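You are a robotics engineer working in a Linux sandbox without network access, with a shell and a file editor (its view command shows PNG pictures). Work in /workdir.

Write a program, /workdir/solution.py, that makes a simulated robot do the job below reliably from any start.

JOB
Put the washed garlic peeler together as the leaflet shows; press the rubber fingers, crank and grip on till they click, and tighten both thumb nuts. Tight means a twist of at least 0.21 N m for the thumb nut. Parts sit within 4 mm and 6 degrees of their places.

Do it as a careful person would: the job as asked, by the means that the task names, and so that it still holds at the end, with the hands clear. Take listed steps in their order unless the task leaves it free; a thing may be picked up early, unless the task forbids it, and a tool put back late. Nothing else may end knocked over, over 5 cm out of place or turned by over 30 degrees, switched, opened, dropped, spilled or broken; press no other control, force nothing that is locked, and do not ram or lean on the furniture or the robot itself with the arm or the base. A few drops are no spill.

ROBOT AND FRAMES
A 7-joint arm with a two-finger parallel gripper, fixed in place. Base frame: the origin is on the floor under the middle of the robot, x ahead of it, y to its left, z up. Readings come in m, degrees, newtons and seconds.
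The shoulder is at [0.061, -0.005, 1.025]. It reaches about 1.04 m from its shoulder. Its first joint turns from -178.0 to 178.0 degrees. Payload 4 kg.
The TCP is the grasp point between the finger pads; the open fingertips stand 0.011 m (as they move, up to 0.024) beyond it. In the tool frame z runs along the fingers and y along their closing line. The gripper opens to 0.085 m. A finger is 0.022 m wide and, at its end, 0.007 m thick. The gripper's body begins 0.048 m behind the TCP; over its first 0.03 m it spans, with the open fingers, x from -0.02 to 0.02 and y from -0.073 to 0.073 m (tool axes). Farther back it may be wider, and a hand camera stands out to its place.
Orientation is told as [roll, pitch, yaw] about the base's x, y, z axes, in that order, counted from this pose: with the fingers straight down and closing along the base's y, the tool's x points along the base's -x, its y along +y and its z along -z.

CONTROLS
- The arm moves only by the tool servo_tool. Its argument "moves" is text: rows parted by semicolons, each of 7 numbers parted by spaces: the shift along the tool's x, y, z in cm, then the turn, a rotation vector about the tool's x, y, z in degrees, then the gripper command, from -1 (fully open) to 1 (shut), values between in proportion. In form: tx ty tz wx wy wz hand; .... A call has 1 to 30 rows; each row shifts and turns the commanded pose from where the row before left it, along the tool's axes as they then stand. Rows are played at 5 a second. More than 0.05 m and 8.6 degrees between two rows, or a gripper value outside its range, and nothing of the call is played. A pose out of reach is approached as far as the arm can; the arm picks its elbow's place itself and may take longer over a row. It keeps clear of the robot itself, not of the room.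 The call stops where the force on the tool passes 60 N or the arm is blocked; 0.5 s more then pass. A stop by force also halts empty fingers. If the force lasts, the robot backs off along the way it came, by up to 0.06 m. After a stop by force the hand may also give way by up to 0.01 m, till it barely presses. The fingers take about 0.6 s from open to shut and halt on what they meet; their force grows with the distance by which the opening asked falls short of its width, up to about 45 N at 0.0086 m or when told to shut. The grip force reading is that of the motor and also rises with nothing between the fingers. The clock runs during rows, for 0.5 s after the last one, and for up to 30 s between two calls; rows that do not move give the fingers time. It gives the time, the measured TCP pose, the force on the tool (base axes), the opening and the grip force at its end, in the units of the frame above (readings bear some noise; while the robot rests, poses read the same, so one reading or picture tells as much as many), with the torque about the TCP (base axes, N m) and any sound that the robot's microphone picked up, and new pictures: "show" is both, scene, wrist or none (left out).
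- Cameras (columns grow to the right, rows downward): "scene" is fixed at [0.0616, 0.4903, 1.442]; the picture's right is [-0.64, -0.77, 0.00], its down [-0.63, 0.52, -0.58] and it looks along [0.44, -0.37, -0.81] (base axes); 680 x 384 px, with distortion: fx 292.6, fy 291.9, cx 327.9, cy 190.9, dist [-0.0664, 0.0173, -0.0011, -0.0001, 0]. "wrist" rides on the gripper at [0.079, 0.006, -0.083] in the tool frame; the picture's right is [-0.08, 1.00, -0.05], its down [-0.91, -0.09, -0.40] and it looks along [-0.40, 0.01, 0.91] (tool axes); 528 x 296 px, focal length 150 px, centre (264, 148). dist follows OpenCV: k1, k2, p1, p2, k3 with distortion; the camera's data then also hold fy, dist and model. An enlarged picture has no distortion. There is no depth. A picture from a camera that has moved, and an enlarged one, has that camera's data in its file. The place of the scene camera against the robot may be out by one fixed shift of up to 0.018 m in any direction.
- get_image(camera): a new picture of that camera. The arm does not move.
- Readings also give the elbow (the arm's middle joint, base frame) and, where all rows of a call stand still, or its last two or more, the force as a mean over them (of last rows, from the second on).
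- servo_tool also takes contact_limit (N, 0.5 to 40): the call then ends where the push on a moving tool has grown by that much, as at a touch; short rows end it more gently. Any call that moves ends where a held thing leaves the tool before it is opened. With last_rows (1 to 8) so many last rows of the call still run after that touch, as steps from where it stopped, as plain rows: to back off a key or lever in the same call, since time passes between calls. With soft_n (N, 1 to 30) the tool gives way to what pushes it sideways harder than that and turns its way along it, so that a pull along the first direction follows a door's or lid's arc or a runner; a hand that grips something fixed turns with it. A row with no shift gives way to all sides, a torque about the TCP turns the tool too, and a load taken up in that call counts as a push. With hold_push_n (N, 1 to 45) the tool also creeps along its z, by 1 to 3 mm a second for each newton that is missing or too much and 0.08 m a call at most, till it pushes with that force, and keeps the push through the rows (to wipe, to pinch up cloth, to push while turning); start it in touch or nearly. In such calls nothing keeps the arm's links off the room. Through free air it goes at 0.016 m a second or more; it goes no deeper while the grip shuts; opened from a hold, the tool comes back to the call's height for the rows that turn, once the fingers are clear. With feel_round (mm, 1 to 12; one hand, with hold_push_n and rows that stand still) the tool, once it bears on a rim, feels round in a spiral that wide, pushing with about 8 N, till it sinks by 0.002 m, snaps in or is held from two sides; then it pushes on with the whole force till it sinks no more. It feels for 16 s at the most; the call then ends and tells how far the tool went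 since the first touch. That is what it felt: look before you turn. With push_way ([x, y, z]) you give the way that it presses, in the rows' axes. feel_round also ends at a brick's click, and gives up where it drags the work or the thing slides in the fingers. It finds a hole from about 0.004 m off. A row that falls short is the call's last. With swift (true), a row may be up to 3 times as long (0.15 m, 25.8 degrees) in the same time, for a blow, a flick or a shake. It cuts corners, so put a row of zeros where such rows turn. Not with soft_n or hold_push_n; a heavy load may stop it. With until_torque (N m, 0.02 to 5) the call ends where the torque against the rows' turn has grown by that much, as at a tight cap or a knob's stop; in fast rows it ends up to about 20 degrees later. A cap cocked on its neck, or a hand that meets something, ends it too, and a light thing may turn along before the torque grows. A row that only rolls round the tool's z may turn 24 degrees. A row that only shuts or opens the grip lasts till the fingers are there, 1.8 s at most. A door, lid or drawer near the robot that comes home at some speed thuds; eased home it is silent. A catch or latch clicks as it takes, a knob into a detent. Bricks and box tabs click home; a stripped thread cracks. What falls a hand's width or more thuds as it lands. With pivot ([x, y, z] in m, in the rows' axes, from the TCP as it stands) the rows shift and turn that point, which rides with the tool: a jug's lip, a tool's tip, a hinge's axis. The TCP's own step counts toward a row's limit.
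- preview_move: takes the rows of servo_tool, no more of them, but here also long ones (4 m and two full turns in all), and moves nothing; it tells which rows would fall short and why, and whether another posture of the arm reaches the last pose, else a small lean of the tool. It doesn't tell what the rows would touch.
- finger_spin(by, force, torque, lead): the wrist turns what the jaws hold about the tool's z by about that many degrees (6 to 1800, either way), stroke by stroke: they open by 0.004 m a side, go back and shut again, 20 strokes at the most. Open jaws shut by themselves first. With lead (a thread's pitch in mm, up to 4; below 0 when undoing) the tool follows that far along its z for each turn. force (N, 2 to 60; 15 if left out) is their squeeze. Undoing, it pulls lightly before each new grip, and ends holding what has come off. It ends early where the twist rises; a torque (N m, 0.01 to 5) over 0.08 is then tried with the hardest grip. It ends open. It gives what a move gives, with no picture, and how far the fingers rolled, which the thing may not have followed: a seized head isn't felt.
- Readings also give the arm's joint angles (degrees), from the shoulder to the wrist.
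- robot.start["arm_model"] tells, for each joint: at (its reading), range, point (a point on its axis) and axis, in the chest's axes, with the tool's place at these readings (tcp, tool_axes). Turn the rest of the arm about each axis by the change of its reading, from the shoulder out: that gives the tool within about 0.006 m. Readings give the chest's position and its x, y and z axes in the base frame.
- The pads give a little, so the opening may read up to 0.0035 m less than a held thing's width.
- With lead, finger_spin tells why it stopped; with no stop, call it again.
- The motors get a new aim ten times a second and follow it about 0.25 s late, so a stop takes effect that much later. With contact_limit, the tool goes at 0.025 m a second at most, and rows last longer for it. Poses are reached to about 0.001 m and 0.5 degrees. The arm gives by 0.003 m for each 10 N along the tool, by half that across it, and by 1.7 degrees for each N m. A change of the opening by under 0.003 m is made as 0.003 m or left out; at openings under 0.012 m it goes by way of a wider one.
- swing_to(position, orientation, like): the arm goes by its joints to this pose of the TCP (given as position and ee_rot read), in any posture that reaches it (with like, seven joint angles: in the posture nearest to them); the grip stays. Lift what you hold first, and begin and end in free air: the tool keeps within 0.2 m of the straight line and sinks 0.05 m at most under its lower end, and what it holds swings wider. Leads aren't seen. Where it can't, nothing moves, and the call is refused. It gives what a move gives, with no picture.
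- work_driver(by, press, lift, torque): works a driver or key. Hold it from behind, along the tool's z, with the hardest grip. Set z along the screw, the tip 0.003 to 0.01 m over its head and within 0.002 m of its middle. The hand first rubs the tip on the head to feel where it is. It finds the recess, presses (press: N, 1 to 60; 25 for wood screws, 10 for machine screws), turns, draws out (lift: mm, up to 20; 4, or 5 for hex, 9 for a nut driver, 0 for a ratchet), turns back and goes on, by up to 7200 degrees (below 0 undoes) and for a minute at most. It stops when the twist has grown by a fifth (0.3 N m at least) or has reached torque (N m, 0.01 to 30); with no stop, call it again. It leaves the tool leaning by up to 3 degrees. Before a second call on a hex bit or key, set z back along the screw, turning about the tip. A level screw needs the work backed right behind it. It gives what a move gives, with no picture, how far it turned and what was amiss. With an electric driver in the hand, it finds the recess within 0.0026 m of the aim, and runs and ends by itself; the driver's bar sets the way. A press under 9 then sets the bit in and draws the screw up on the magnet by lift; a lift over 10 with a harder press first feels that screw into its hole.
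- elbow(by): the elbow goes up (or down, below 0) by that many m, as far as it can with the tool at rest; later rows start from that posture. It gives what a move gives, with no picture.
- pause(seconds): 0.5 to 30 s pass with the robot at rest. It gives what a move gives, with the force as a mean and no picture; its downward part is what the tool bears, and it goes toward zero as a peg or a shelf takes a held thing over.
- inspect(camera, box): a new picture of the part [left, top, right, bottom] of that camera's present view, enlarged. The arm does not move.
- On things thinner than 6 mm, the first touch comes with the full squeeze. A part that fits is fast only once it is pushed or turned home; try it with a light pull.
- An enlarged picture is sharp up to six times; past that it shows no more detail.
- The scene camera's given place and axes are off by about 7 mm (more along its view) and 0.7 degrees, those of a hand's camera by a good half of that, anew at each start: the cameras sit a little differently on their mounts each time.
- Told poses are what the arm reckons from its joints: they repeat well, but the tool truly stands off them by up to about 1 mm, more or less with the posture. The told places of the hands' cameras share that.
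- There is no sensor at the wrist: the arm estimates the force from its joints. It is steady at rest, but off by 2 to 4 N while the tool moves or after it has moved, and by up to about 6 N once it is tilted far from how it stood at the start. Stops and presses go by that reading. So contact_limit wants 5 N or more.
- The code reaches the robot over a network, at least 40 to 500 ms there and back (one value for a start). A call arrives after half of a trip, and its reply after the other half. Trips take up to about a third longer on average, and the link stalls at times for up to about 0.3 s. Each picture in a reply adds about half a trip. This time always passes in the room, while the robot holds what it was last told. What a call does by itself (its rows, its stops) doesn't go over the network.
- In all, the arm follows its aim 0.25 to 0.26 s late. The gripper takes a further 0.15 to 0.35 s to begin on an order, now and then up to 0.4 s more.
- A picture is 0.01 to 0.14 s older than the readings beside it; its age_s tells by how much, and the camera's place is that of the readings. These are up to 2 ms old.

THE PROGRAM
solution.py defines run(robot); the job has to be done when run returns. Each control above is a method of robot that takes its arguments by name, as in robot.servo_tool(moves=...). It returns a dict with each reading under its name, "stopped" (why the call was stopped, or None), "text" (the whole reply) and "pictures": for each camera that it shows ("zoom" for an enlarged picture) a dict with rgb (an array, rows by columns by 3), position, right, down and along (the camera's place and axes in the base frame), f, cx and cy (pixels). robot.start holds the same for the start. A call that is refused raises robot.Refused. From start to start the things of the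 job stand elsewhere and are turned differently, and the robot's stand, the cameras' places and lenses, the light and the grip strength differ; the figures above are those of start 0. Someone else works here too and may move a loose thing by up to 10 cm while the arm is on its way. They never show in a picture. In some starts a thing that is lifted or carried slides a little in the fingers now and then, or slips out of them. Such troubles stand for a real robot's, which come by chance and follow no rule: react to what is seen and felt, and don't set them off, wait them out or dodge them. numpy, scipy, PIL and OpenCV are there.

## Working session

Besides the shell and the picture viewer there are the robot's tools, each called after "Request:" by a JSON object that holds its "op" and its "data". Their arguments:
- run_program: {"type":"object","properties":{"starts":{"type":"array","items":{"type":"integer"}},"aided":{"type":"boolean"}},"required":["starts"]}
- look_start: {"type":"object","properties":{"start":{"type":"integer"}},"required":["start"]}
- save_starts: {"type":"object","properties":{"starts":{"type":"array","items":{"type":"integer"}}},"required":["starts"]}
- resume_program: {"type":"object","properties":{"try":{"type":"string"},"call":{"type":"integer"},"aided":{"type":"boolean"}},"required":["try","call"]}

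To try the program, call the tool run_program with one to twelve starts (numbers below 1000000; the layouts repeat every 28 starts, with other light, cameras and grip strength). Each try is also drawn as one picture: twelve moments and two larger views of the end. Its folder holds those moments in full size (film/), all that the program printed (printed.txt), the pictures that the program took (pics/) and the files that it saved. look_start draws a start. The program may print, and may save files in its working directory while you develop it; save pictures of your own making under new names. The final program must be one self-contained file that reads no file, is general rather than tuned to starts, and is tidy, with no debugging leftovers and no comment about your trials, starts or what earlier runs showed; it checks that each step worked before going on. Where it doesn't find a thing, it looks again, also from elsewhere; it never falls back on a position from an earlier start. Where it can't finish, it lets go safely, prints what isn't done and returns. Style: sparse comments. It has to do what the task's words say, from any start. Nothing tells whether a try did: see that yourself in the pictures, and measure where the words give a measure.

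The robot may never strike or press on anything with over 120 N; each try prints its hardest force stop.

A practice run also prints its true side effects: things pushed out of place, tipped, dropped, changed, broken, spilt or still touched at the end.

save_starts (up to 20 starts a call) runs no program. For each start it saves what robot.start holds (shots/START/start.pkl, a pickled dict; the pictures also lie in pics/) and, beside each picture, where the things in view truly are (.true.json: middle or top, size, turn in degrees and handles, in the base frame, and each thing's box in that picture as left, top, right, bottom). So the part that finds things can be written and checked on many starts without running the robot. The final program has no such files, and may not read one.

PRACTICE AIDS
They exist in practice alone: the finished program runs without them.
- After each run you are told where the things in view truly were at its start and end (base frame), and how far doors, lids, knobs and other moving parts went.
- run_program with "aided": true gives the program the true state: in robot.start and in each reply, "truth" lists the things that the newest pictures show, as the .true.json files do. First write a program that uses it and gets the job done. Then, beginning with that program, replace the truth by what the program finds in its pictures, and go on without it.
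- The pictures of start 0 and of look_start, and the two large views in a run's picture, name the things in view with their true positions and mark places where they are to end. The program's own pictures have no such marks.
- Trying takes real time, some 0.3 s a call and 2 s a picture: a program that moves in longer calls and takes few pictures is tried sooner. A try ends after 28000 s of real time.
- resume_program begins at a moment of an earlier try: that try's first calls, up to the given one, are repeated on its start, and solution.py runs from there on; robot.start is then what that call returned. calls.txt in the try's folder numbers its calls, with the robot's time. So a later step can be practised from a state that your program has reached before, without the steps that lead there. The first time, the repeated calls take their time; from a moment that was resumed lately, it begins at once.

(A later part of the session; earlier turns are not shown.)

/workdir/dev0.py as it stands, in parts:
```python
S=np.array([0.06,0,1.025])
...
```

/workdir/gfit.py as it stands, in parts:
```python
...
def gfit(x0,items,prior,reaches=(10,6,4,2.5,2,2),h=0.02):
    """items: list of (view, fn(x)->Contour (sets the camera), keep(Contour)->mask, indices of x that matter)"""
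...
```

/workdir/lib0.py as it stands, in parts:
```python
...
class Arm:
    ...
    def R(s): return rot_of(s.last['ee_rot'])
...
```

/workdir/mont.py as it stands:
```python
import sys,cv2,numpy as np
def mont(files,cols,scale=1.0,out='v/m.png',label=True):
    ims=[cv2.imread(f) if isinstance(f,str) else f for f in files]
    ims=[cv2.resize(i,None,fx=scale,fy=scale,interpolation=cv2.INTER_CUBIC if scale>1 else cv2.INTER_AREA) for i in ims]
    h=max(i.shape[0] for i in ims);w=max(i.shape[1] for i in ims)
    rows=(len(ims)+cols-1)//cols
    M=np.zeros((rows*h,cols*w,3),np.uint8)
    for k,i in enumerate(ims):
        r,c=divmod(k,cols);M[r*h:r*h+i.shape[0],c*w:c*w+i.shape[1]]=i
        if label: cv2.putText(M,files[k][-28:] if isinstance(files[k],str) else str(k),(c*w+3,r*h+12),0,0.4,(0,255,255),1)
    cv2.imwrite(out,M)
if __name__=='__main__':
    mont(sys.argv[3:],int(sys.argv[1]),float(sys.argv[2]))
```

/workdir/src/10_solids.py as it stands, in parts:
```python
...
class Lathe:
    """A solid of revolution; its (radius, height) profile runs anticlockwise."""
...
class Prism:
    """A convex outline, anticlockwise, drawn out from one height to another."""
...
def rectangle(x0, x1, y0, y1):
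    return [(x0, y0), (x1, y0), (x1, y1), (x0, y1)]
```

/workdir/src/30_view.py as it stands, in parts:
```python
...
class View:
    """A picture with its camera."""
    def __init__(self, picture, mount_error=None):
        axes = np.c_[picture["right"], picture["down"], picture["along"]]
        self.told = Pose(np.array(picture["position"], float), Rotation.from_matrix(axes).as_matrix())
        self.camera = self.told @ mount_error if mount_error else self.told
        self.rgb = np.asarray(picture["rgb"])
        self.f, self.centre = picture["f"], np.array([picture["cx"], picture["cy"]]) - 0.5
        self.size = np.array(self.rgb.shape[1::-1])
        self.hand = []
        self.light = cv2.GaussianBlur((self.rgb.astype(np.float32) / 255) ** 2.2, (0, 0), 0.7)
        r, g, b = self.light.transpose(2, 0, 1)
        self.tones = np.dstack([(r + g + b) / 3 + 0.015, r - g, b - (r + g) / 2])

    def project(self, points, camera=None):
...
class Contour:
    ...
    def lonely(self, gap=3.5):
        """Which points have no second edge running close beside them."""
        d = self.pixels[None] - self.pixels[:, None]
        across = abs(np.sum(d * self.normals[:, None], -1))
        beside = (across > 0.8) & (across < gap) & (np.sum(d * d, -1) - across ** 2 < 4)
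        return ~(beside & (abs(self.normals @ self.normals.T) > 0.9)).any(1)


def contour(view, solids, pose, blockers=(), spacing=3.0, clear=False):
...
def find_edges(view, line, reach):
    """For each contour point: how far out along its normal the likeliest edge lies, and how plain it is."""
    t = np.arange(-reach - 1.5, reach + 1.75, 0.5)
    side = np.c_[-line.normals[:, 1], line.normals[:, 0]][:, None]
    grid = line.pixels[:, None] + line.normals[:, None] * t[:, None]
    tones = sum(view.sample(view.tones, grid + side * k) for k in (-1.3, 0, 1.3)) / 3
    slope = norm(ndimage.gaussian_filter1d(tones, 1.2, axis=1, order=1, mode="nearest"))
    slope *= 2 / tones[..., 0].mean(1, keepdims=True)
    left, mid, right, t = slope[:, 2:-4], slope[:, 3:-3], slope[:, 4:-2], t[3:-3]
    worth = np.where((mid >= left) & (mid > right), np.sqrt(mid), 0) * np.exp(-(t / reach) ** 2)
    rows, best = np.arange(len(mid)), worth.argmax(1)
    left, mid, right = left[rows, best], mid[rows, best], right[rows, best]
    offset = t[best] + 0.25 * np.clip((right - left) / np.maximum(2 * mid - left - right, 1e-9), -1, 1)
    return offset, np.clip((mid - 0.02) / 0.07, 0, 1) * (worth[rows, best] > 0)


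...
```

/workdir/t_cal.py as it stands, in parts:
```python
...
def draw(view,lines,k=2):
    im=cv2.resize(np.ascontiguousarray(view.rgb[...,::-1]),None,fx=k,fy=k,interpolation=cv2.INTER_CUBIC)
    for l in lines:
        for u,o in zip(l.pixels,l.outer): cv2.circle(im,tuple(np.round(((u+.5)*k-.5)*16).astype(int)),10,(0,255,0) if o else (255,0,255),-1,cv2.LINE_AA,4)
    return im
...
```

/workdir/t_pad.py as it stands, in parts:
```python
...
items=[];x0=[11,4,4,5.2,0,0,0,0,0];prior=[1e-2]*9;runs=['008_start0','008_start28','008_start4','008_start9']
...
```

View /workdir/v/m.png

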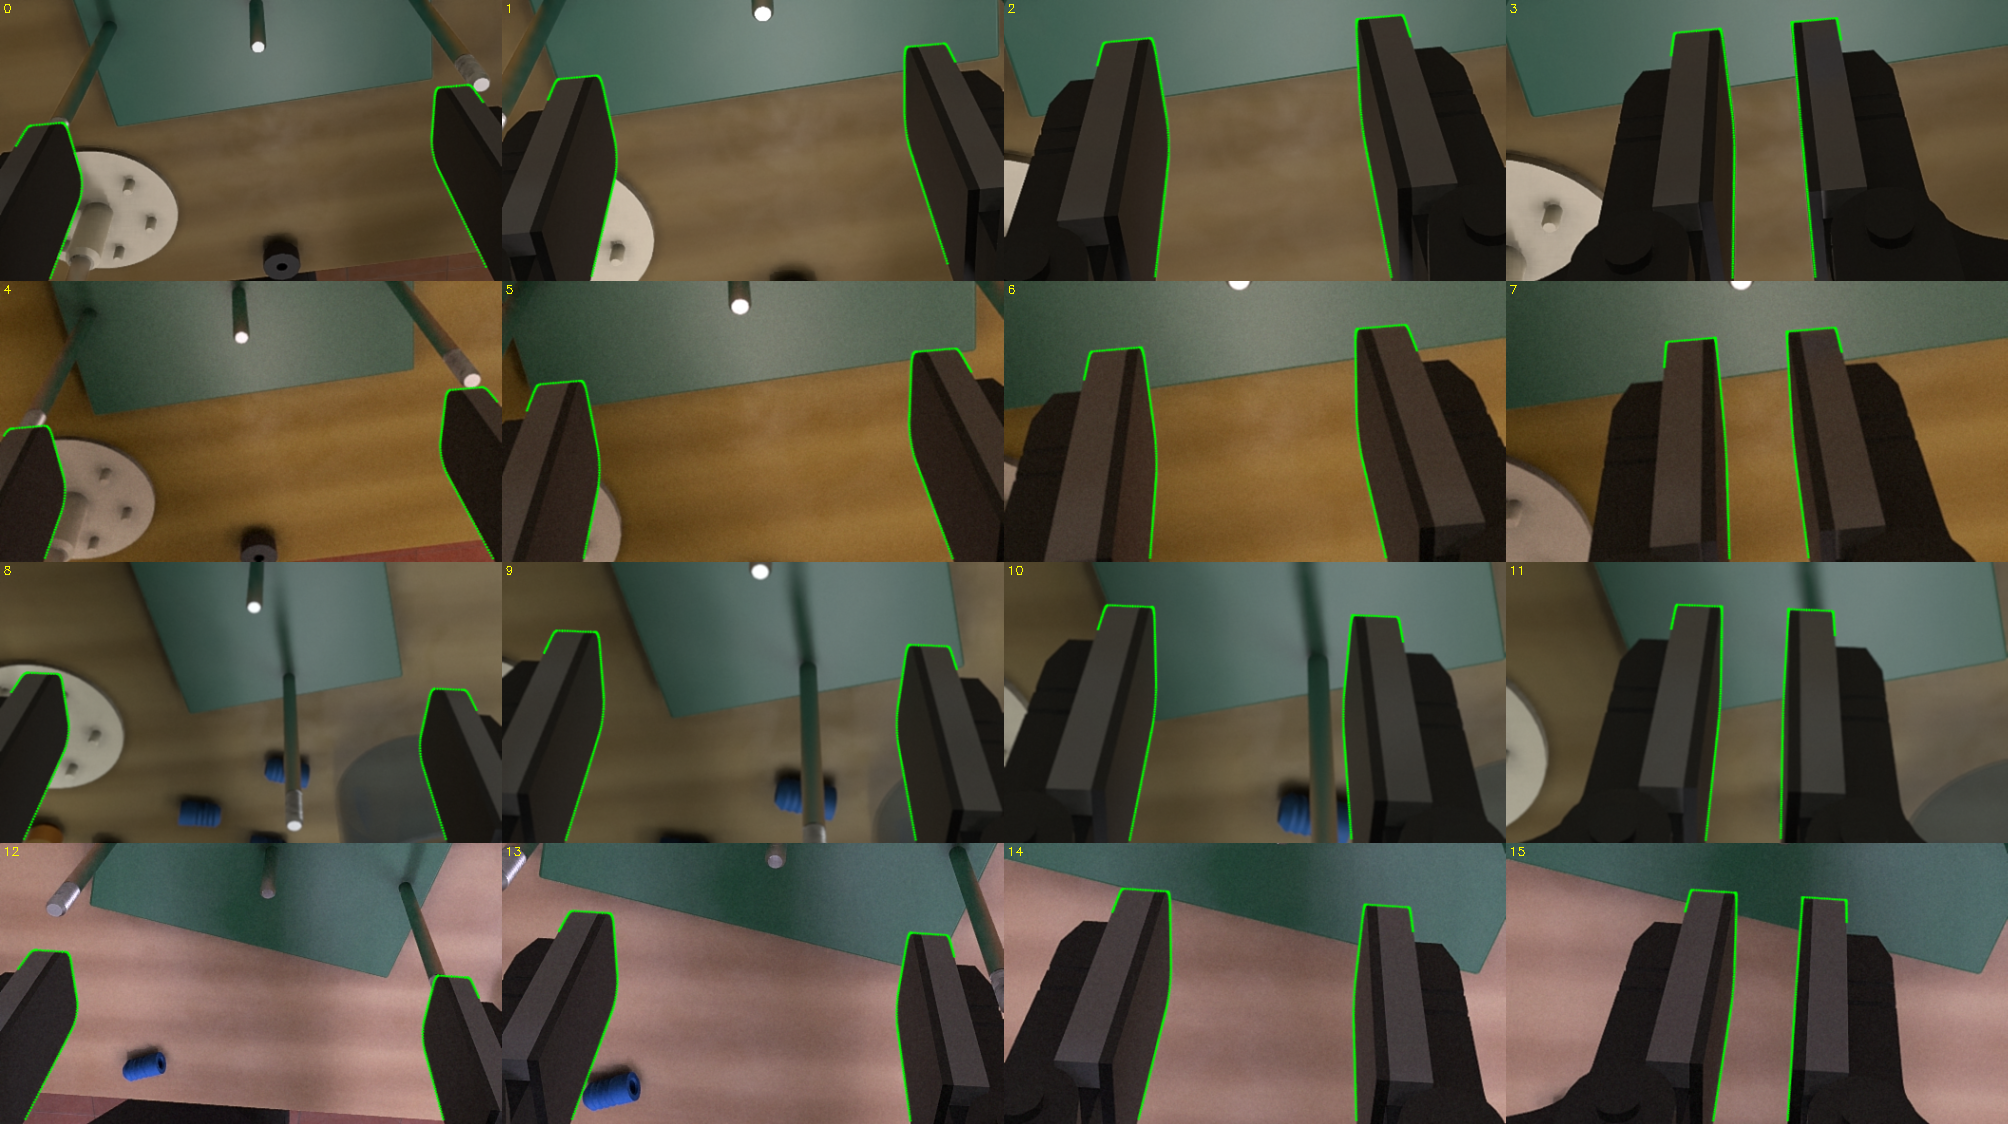

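```bash
cd /workdir; python3 - <<'E'
s=open('src/30_view.py').read()
s=s.replace('''        self.light = cv2.GaussianBlur((self.rgb.astype(np.float32) / 255) ** 2.2, (0, 0), 0.7)
        r, g, b = self.light.transpose(2, 0, 1)
        self.tones = np.dstack([(r + g + b) / 3 + 0.015, r - g, b - (r + g) / 2])
''','''        r, g, b = cv2.GaussianBlur(self.rgb.astype(np.float32), (0, 0), 0.7).transpose(2, 0, 1)
        self.tones = np.dstack([(r + g + b) / 3 + 15, 1.5 * (r - g), 1.2 * (b - (r + g) / 2)])
''')
s=s.replace("np.clip((mid - 0.02) / 0.07, 0, 1)","np.clip((mid - 0.012) / 0.04, 0, 1)")
open('src/30_view.py','w').write(s)
E
python3 t_pad.py
cat > t_shape.py <<'E'
from gfit import *
CAL=pickle.load(open('cal.pkl','rb'));S0=0.974*MM
DS={f:pickle.load(open(f'runs/{f}/data.pkl','rb')) for f in ['008_start0','008_start28']}
def views_of(tag):
    out=[]
    for f,D in DS.items():
        y=CAL[f];out+=[(f,View(o['pic'],Pose(y[:3]*MM,turn(y[3:6])))) for o in D['out'] if o['tag']==tag]
    return out
def old(ns):
    import json
    y=CAL['008_start0']
    return [('008_start0',View(dict(json.load(open(f'runs/005_start0/pics/{n:03d}_zoom.json')),rgb=cv2.imread(f'runs/005_start0/pics/{n:03d}_zoom.png')[...,::-1]),Pose(y[:3]*MM,turn(y[3:6])))) for n in ns]
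L=lambda p,at=(0,0):Lathe(p,at,S0)
def hullof(cs):
    from scipy.spatial import ConvexHull
    P=np.concatenate([level(np.arange(0,360,7.5))[:,:2]*r+[x,0] for x,r in cs]);v=ConvexHull(P).vertices
    return P[np.roll(v,-np.argmax(P[v,0]))]
def pin(r,lo,hi,dr,dh): return [(0,lo),(r,lo),(r,hi-dh),(r-dr,hi),(0,hi)]
M={
'base':(dict(t=12,rx=85,r=4,H=115.3,dr=1,dh=2,pr=4,ph=55,pdr=1,pdh=2,th=97),lambda t,rx,r,H,dr,dh,pr,ph,pdr,pdh,th:[Prism(rectangle(-100,100,-70,70),0,t,scale=S0),L(pin(pr,t,ph,pdr,pdh))]+[L(pin(r,t,H,dr,dh),(k*rx,0)) for k in(-1,1)],[.507,.339],-48.4),
'rotor':(dict(R=56,t=4,hr=11,hh=36,hdr=2,hdh=2,sr=6,sh=95,tr=4,H=106.7,pr=3,ph=13,pR=38,tdr=1,tdh=2,pdr=.7),lambda R,t,hr,hh,hdr,hdh,sr,sh,tr,H,pr,ph,pR,tdr,tdh,pdr:[L([(0,0),(R,0),(R,t),(hr,t),(hr,hh-hdh),(hr-hdr,hh),(sr,hh),(sr,sh),(tr,sh),(tr,H-tdh),(tr-tdr,H),(0,H)])]+[L(pin(pr,t,ph,pdr,1.5),level(a)[:2]*pR) for a in range(0,360,60)],[.311,.344],-70),
'collar':(dict(R=11,H=12,ri=4.5,rc=5.5,hc=1),lambda R,H,ri,rc,hc:[L([(ri,0),(R,0),(R,H),(rc,H),(ri,H-hc)])],[.351,.449],0),
'nut':(dict(R=13.7,H=14,ri=4),lambda R,H,ri:[L([(ri,0),(R,0),(R,H),(ri,H)])],[.339,.211],0),
'stopper':(dict(r=13,h=11,R=17,H=24,c=2,ch=2),lambda r,h,R,H,c,ch:[L([(0,0),(r-1,0),(r,1.5),(r,h),(R,h),(R,H-ch),(R-c,H),(0,H)])],[.287,.621],0),
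'pan':(dict(R=66.5,H=22,Ri=64,t=3,hr=9,hh=12,ri=4.5),lambda R,H,Ri,t,hr,hh,ri:[L([(ri,0),(R,0),(R,H),(Ri,H),(Ri,t),(hr,t),(hr,hh),(ri,hh)])],[.455,.555],0),
'drum':(dict(R=62.2,H=75,Ri=59.5),lambda R,H,Ri:[L([(Ri,0),(R,0),(R,H),(Ri,H)])],[.724,.243],0),
'lid':(dict(R=66,ex=86,er=12,t=6,hx=86,hr=4.7,cr=9,tx=0,ty=-42,tR=16,tr=13,H=24),lambda R,ex,er,t,hx,hr,cr,tx,ty,tR,tr,H:[Prism(hullof([(0,R),(ex,er),(-ex,er)]),0,t,[(0,0,cr),(hx,0,hr),(-hx,0,hr)],S0),L([(tr,t),(tR,t),(tR,H),(tr,H)],(tx,ty))],[.63,.102],121),
'crank':(dict(d=58,hr=11,hh=20,er=11,t=6,w=7,pr=3.5,ph=18,z0=0.01,et=6),lambda d,hr,hh,er,t,w,pr,ph,z0,et:[L([(0,0),(hr,0),(hr,hh),(0,hh)]),Prism(rectangle(0,d,-w,w),z0,t,scale=S0),L([(0,0),(er,0),(er,et),(pr,et),(pr,ph-1.7),(pr-1,ph),(0,ph)],(d,0))],[.618+.0182,-.035+.0216],-130),
}
def run(name,reaches=(10,7,5,4,3,2.5,2,2),vs=None):
    P,mk,xy,yaw=M[name];vs=vs or views_of(name)
    if name=='lid': vs=[v for v in vs if v[0]=='008_start0']
    n=len(P);x0=list(P.values())+[0]*8;items=[]
    for f,v in vs:
        k=n+4*(f!='008_start0');m=len(x0);x0+=[0,0]
        def fn(x,v=v,k=k,m=m): return contour(v,mk(*x[:n]),upright(np.array([*xy,.7368])+x[k:k+3]*MM+v.camera.R[:,:2]@x[m:m+2]*MM,yaw+x[k+3]),spacing=4,clear=name=='drum')
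        items.append((v,fn,lambda l,r:l.lonely(3),[*range(n),*range(k,k+4),m,m+1]))
    x,lines,m=gfit(x0,items,[.3]*n+[.01]*8+[60]*(len(x0)-n-8),reaches)
    print(name,{k:round(float(v),2) for k,v in zip(P,x)},x[n:n+8],'view shifts',np.abs(x[n+8:]).max().round(2),round(m,2))
    return [draw(it[0],[l],1) for it,l in zip(items,lines)]
if __name__=='__main__':
    ims=[]
    for name in sys.argv[1:]:
        r=run(name);ims+=[r[i] for i in {'base':[4,5,7],'rotor':[3,4,5],'pan':[0,2,3]}.get(name,[0,1,2])]
    mont(ims,3,1.2)
E
python3 t_shape.py collar nut stopper drum;python3 t_shape.py base rotor pan lid crank
```

```text
mount sd [0.23 0.16 0.18]
85.1
55.300000000000004
30.4
10.5
mount sd [0.24 0.19 0.22]
85.1
55.199999999999996
29.9
9.9
mount sd [0.15 0.13 0.22]
85.3
55.1
30.0
10.0
mount sd [0.17 0.2  0.2 ]
85.2
55.199999999999996
30.0
10.1
[11.01  5.11  4.93  6.55  0.14  1.    0.69  0.4   0.3 ] 0.1754755675792694
008_start0 [-0.84  0.57 -0.41 -0.38  0.12 -0.06 -0.    0.94  0.76 -0.46 -0.33] [-0.86  0.    0.26 -0.43  0.12 -0.06]
008_start28 [-0.56 -0.71  7.36  0.04  0.19  0.02  0.21 -0.07  0.11 -0.49 -0.33] [-0.44 -0.88  7.05 -0.01  0.18  0.01]
008_start4 [ 1.3  -2.63 -0.69 -0.42  0.07  0.22 -0.44  0.74  0.98  0.13 -0.55] [ 1.29 -3.58  0.3  -0.49  0.09  0.22]
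008_start9 [-0.07 -2.24 -4.11 -0.07  0.01  0.05  0.11 -0.17  0.31 -0.11 -0.51] [ 0.2  -2.33 -4.14 -0.08 -0.04  0.04]
collar {'R': 10.99, 'H': 11.93, 'ri': 4.55, 'rc': 5.5, 'hc': 0.94} [-0.09  0.79  0.21  0.    0.23 -0.29  0.02  0.  ] view shifts 0.45 0.17
nut {'R': 13.63, 'H': 13.55, 'ri': 4.23} [ 0.64  0.74  0.22  0.    0.78 -0.42  0.7  -0.  ] view shifts 0.54 0.58
stopper {'r': 13.51, 'h': 11.24, 'R': 16.93, 'H': 23.72, 'c': 2.0, 'ch': 2.27} [-0.46  0.49  0.9  -0.   -0.   -0.68  0.37 -0.  ] view shifts 0.46 0.17
drum {'R': 60.61, 'H': 78.85, 'Ri': 60.59} [-0.89  0.44 -0.64 -0.   -1.24 -0.4  -1.09 -0.  ] view shifts 0.25 0.47
base {'t': 11.26, 'rx': 83.82, 'r': 3.98, 'H': 114.95, 'dr': 1.02, 'dh': 1.75, 'pr': 4.0, 'ph': 56.12, 'pdr': 1.0, 'pdh': 0.88, 'th': 97.0} [ 0.15  0.89  0.52 -0.03  0.13 -0.06  0.24 -0.03] view shifts 0.37 0.22
rotor {'R': 55.98, 't': 0.13, 'hr': 10.97, 'hh': 29.23, 'hdr': 2.8, 'hdh': -6.98, 'sr': 6.0, 'sh': 91.88, 'tr': 3.8, 'H': 102.89, 'pr': 3.47, 'ph': 9.13, 'pR': 37.96, 'tdr': 1.21, 'tdh': 1.91, 'pdr': 0.94} [-0.15  0.76  3.76  0.19  0.14 -0.27  3.52  0.25] view shifts 0.68 0.22
pan {'R': 66.52, 'H': 20.02, 'Ri': 64.33, 't': 3.35, 'hr': 8.97, 'hh': 10.04, 'ri': 4.56} [-0.45  0.17  2.11 -0.    0.01 -0.75  1.63  0.  ] view shifts 0.66 0.26
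lid {'R': 66.08, 'ex': 83.86, 'er': 14.16, 't': -0.21, 'hx': 83.76, 'hr': 4.71, 'cr': 9.34, 'tx': -0.16, 'ty': -39.09, 'tR': 13.48, 'tr': 13.47, 'H': 20.18} [ 0.23  0.82  6.07 -0.12  0.    0.    0.    0.  ] view shifts 0.43 0.14
crank {'d': 57.81, 'hr': 10.98, 'hh': 17.75, 'er': 11.01, 't': 5.24, 'w': 6.79, 'pr': 3.73, 'ph': 16.72, 'z0': 0.2, 'et': 5.94} [ 0.47 -0.02  0.45  0.23  0.05 -0.59  0.51  0.33] view shifts 0.48 0.2
```

View /workdir/v/m.png

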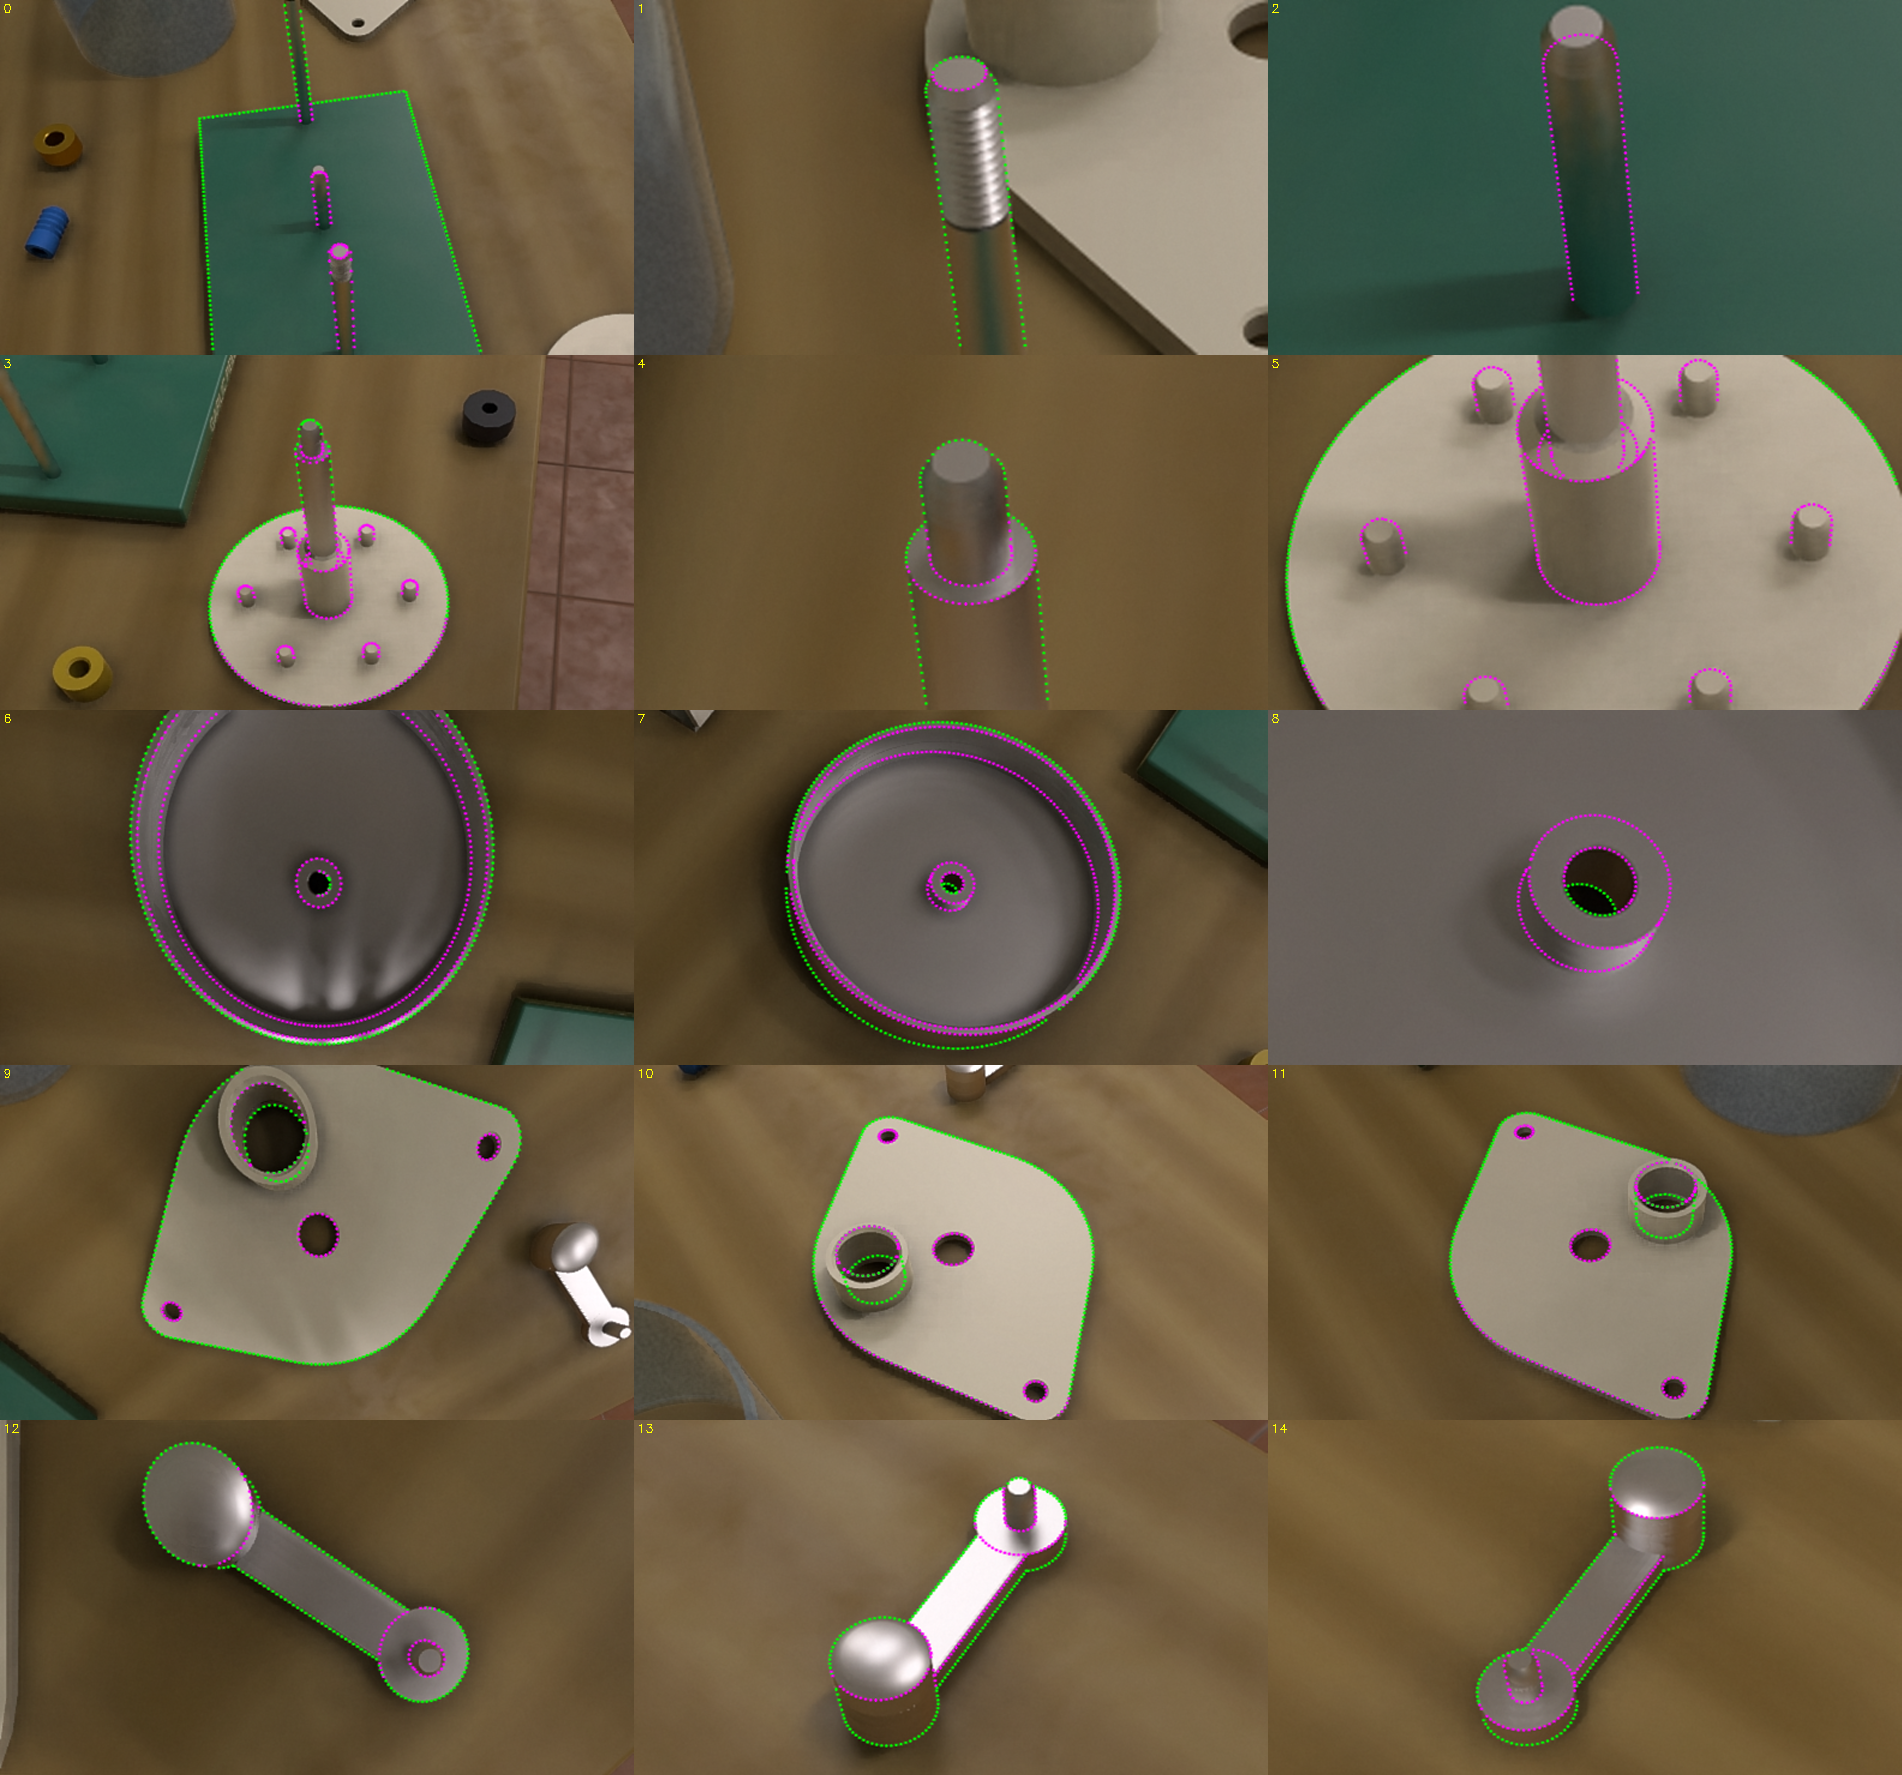

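```bash
cd /workdir; python3 - <<'E'
s=open('t_shape.py').read()
s=s.replace("rx=85,","rx=84,").replace("ph=55","ph=62").replace("hh=36,hdr=2,hdh=2","hh=43,hdr=2.5,hdh=3").replace("pr=3,ph=13","pr=3.5,ph=13").replace("tR=16,tr=13,H=24","tR=17,tr=13.5,H=24").replace("ty=-42","ty=-40").replace("ex=86,er=12","ex=84,er=14").replace("hx=86","hx=84").replace("[.01]*8","[.01,.01,300,.01]*2").replace(".7368",".7371").replace("Ri=59.5","Ri=59.2")
s=s.replace("}\ndef run","""'finger':(dict(R=8,h=12,p=3.5,g=1.1,H=30,tr=5,th=4,ri=4.5,last=8),lambda R,h,p,g,H,tr,th,ri,last:[L([(0,10),(3.5,10),(3.5,1),(ri,0),(R,0),(R,h)]+[q for k in range(4) for q in[(R-g,h+p*(k+.5)),(R if k<3 else last,h+p*(k+1))]]+[(tr,H),(0,H)])],[.226,.483],124),
'grip':(dict(r=9,h=13,R=13,h2=22,h3=30,tr=8,H=36,r3=12.5),lambda r,h,R,h2,h3,tr,H,r3:[L([(0,0),(r,0),(r,h),(R,h2),(r3,h3),(tr,H),(0,H)])],[.876,.093],-108),
'bush':(dict(r=9,h=5.5,R=13,H=17,ri=6.5),lambda r,h,R,H,ri:[L([(ri,0),(r,0),(r,h),(R,h),(R,H),(ri,H)])],[.686,.375],0),
}
LIE={'finger':lambda t:Pose(np.array([-15,0,7.7])*S0,turn(Y*(90+t))),'grip':lambda t:Pose(np.array([0,0,13])*S0,turn(Y*(80+t)))@Pose(-18*S0*Z,np.eye(3))}
def run""")
s=s.replace("yaw+x[k+3]),spacing","yaw+x[k+3])@LIE.get(name,lambda t:upright([0,0,0]))(x[n+7] if name=='grip' else 0),spacing").replace("m,m+1]))","m,m+1,n+7]))")
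s=s.replace("r=run(name);","r=run(name,vs=old([15,20]) if name=='grip' else old([45,50]) if name=='bush' else None,reaches=(5,4,3,2.5,2,2) if name not in('grip','bush') else (12,12,8,8,5,4,3,2,2));").replace("{'base'","{'grip':[0,1],'bush':[0,1],'base'")
open('t_shape.py','w').write(s)
E
python3 t_shape.py base rotor pan lid;python3 t_shape.py finger drum nut grip bush
```

```text
base {'t': 11.36, 'rx': 83.82, 'r': 3.98, 'H': 115.03, 'dr': 0.99, 'dh': 1.75, 'pr': 3.98, 'ph': 61.72, 'pdr': 1.26, 'pdh': 2.1, 'th': 97.0} [ 0.15  0.89  0.05 -0.03  0.12 -0.07 -0.06 -0.03] view shifts 0.33 0.21
rotor {'R': 55.98, 't': 3.59, 'hr': 10.97, 'hh': 42.81, 'hdr': 2.5, 'hdh': 3.14, 'sr': 6.0, 'sh': 95.3, 'tr': 3.8, 'H': 106.28, 'pr': 3.47, 'ph': 12.57, 'pR': 37.96, 'tdr': 1.18, 'tdh': 1.88, 'pdr': 0.92} [-0.15  0.76  0.04  0.19  0.16 -0.29 -0.04  0.26] view shifts 0.65 0.23
pan {'R': 66.51, 'H': 21.62, 'Ri': 64.33, 't': 0.52, 'hr': 8.9, 'hh': 11.67, 'ri': 4.58} [-0.43  0.18  0.09 -0.    0.08 -0.66 -0.08  0.  ] view shifts 0.56 0.25
lid {'R': 66.07, 'ex': 83.85, 'er': 14.16, 't': 5.67, 'hx': 83.75, 'hr': 4.71, 'cr': 9.34, 'tx': -0.06, 'ty': -40.05, 'tR': 18.05, 'tr': 13.78, 'H': 22.56} [ 0.25  0.81  0.02 -0.12  0.    0.    0.    0.  ] view shifts 0.48 0.17
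finger {'R': 7.96, 'h': 11.34, 'p': 3.63, 'g': 1.12, 'H': 29.87, 'tr': 4.99, 'th': 4.0, 'ri': 4.79, 'last': 7.93} [-0.04  0.58 -0.04  0.35  0.32 -0.11 -0.07  0.42] view shifts 0.53 0.49
drum {'R': 62.09, 'H': 73.97, 'Ri': 58.93} [ 0.3   0.96  0.04  0.   -0.05  0.14 -0.02  0.  ] view shifts 0.44 0.34
nut {'R': 13.63, 'H': 13.53, 'ri': 4.23} [ 0.64  0.74 -0.02  0.    0.22 -0.17  0.01 -0.  ] view shifts 0.49 0.62
grip {'r': 8.85, 'h': 11.44, 'R': 13.01, 'h2': 18.34, 'h3': 29.98, 'tr': 7.83, 'H': 35.13, 'r3': 12.93} [ 0.09 -0.17  0.03 -0.28  0.    0.    0.   10.46] view shifts 0.26 0.14
bush {'r': 8.36, 'h': 5.9, 'R': 12.98, 'H': 16.89, 'ri': 6.62} [0.25 0.06 0.04 0.   0.   0.   0.   0.  ] view shifts 0.32 0.2
```

View /workdir/v/m.png

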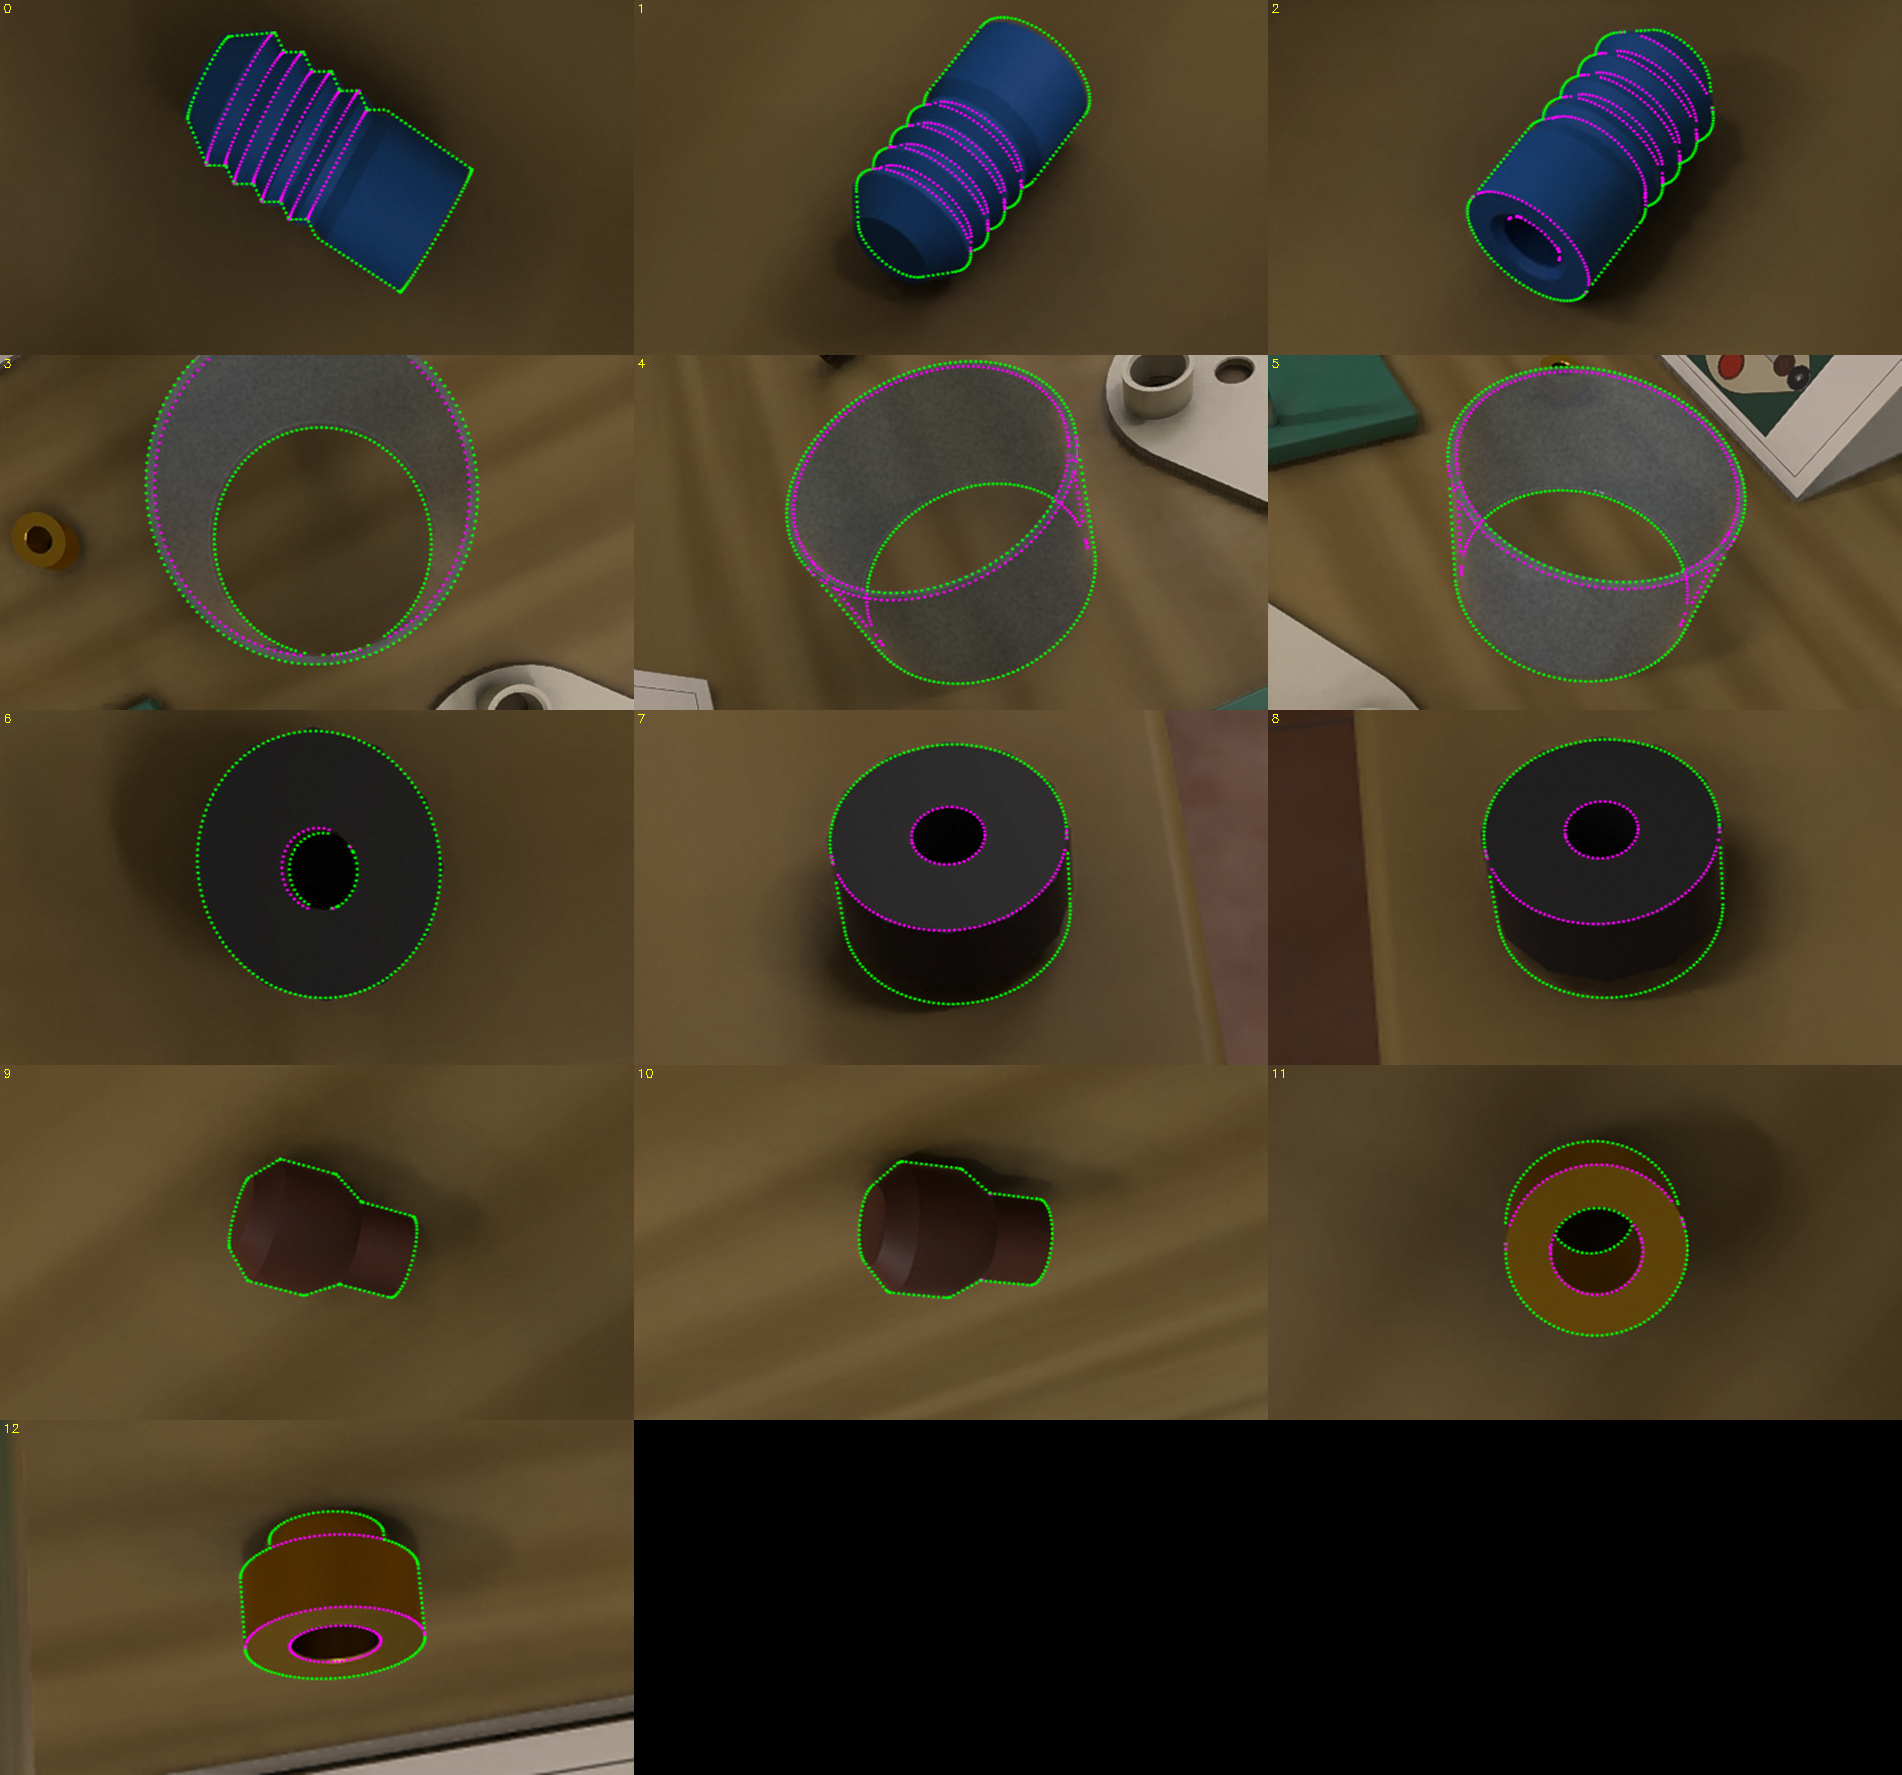

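```bash
cd /workdir
python3 - <<'E'
import pickle,glob,json
for f in sorted(glob.glob('runs/00[78]*/data.pkl')):
    D=pickle.load(open(f,'rb'));S={}
    for o in D['out']:
        for t in o['truth'] or []:
            if t['name'] not in ['peeler base','skin pan','thrust collar','rotor','peeler drum','peeler lid','brass bush','feed stopper','rubber finger','thumb nut']: S[t['name']]={k:v for k,v in t.items() if k!='box'}
    print(f,list(S.values()))
E
python3 mont.py 4 0.74 shots/{12,13,14,15,16,17,18,19,20,21,22,23,24,25,26,27}/pics/000_scene.png
```

```text
runs/007_start0/data.pkl []
runs/007_start4/data.pkl []
runs/007_start6/data.pkl []
runs/007_start9/data.pkl []
runs/008_start0/data.pkl []
runs/008_start28/data.pkl [{'name': 'crank', 'centre': [0.618, -0.035, 0.747], 'size': [0.078, 0.021, 0.019], 'yaw': -130.0, 'tilt': 0, 'foot_top_z': [0.737, 0.756]}]
runs/008_start4/data.pkl []
runs/008_start9/data.pkl []
```

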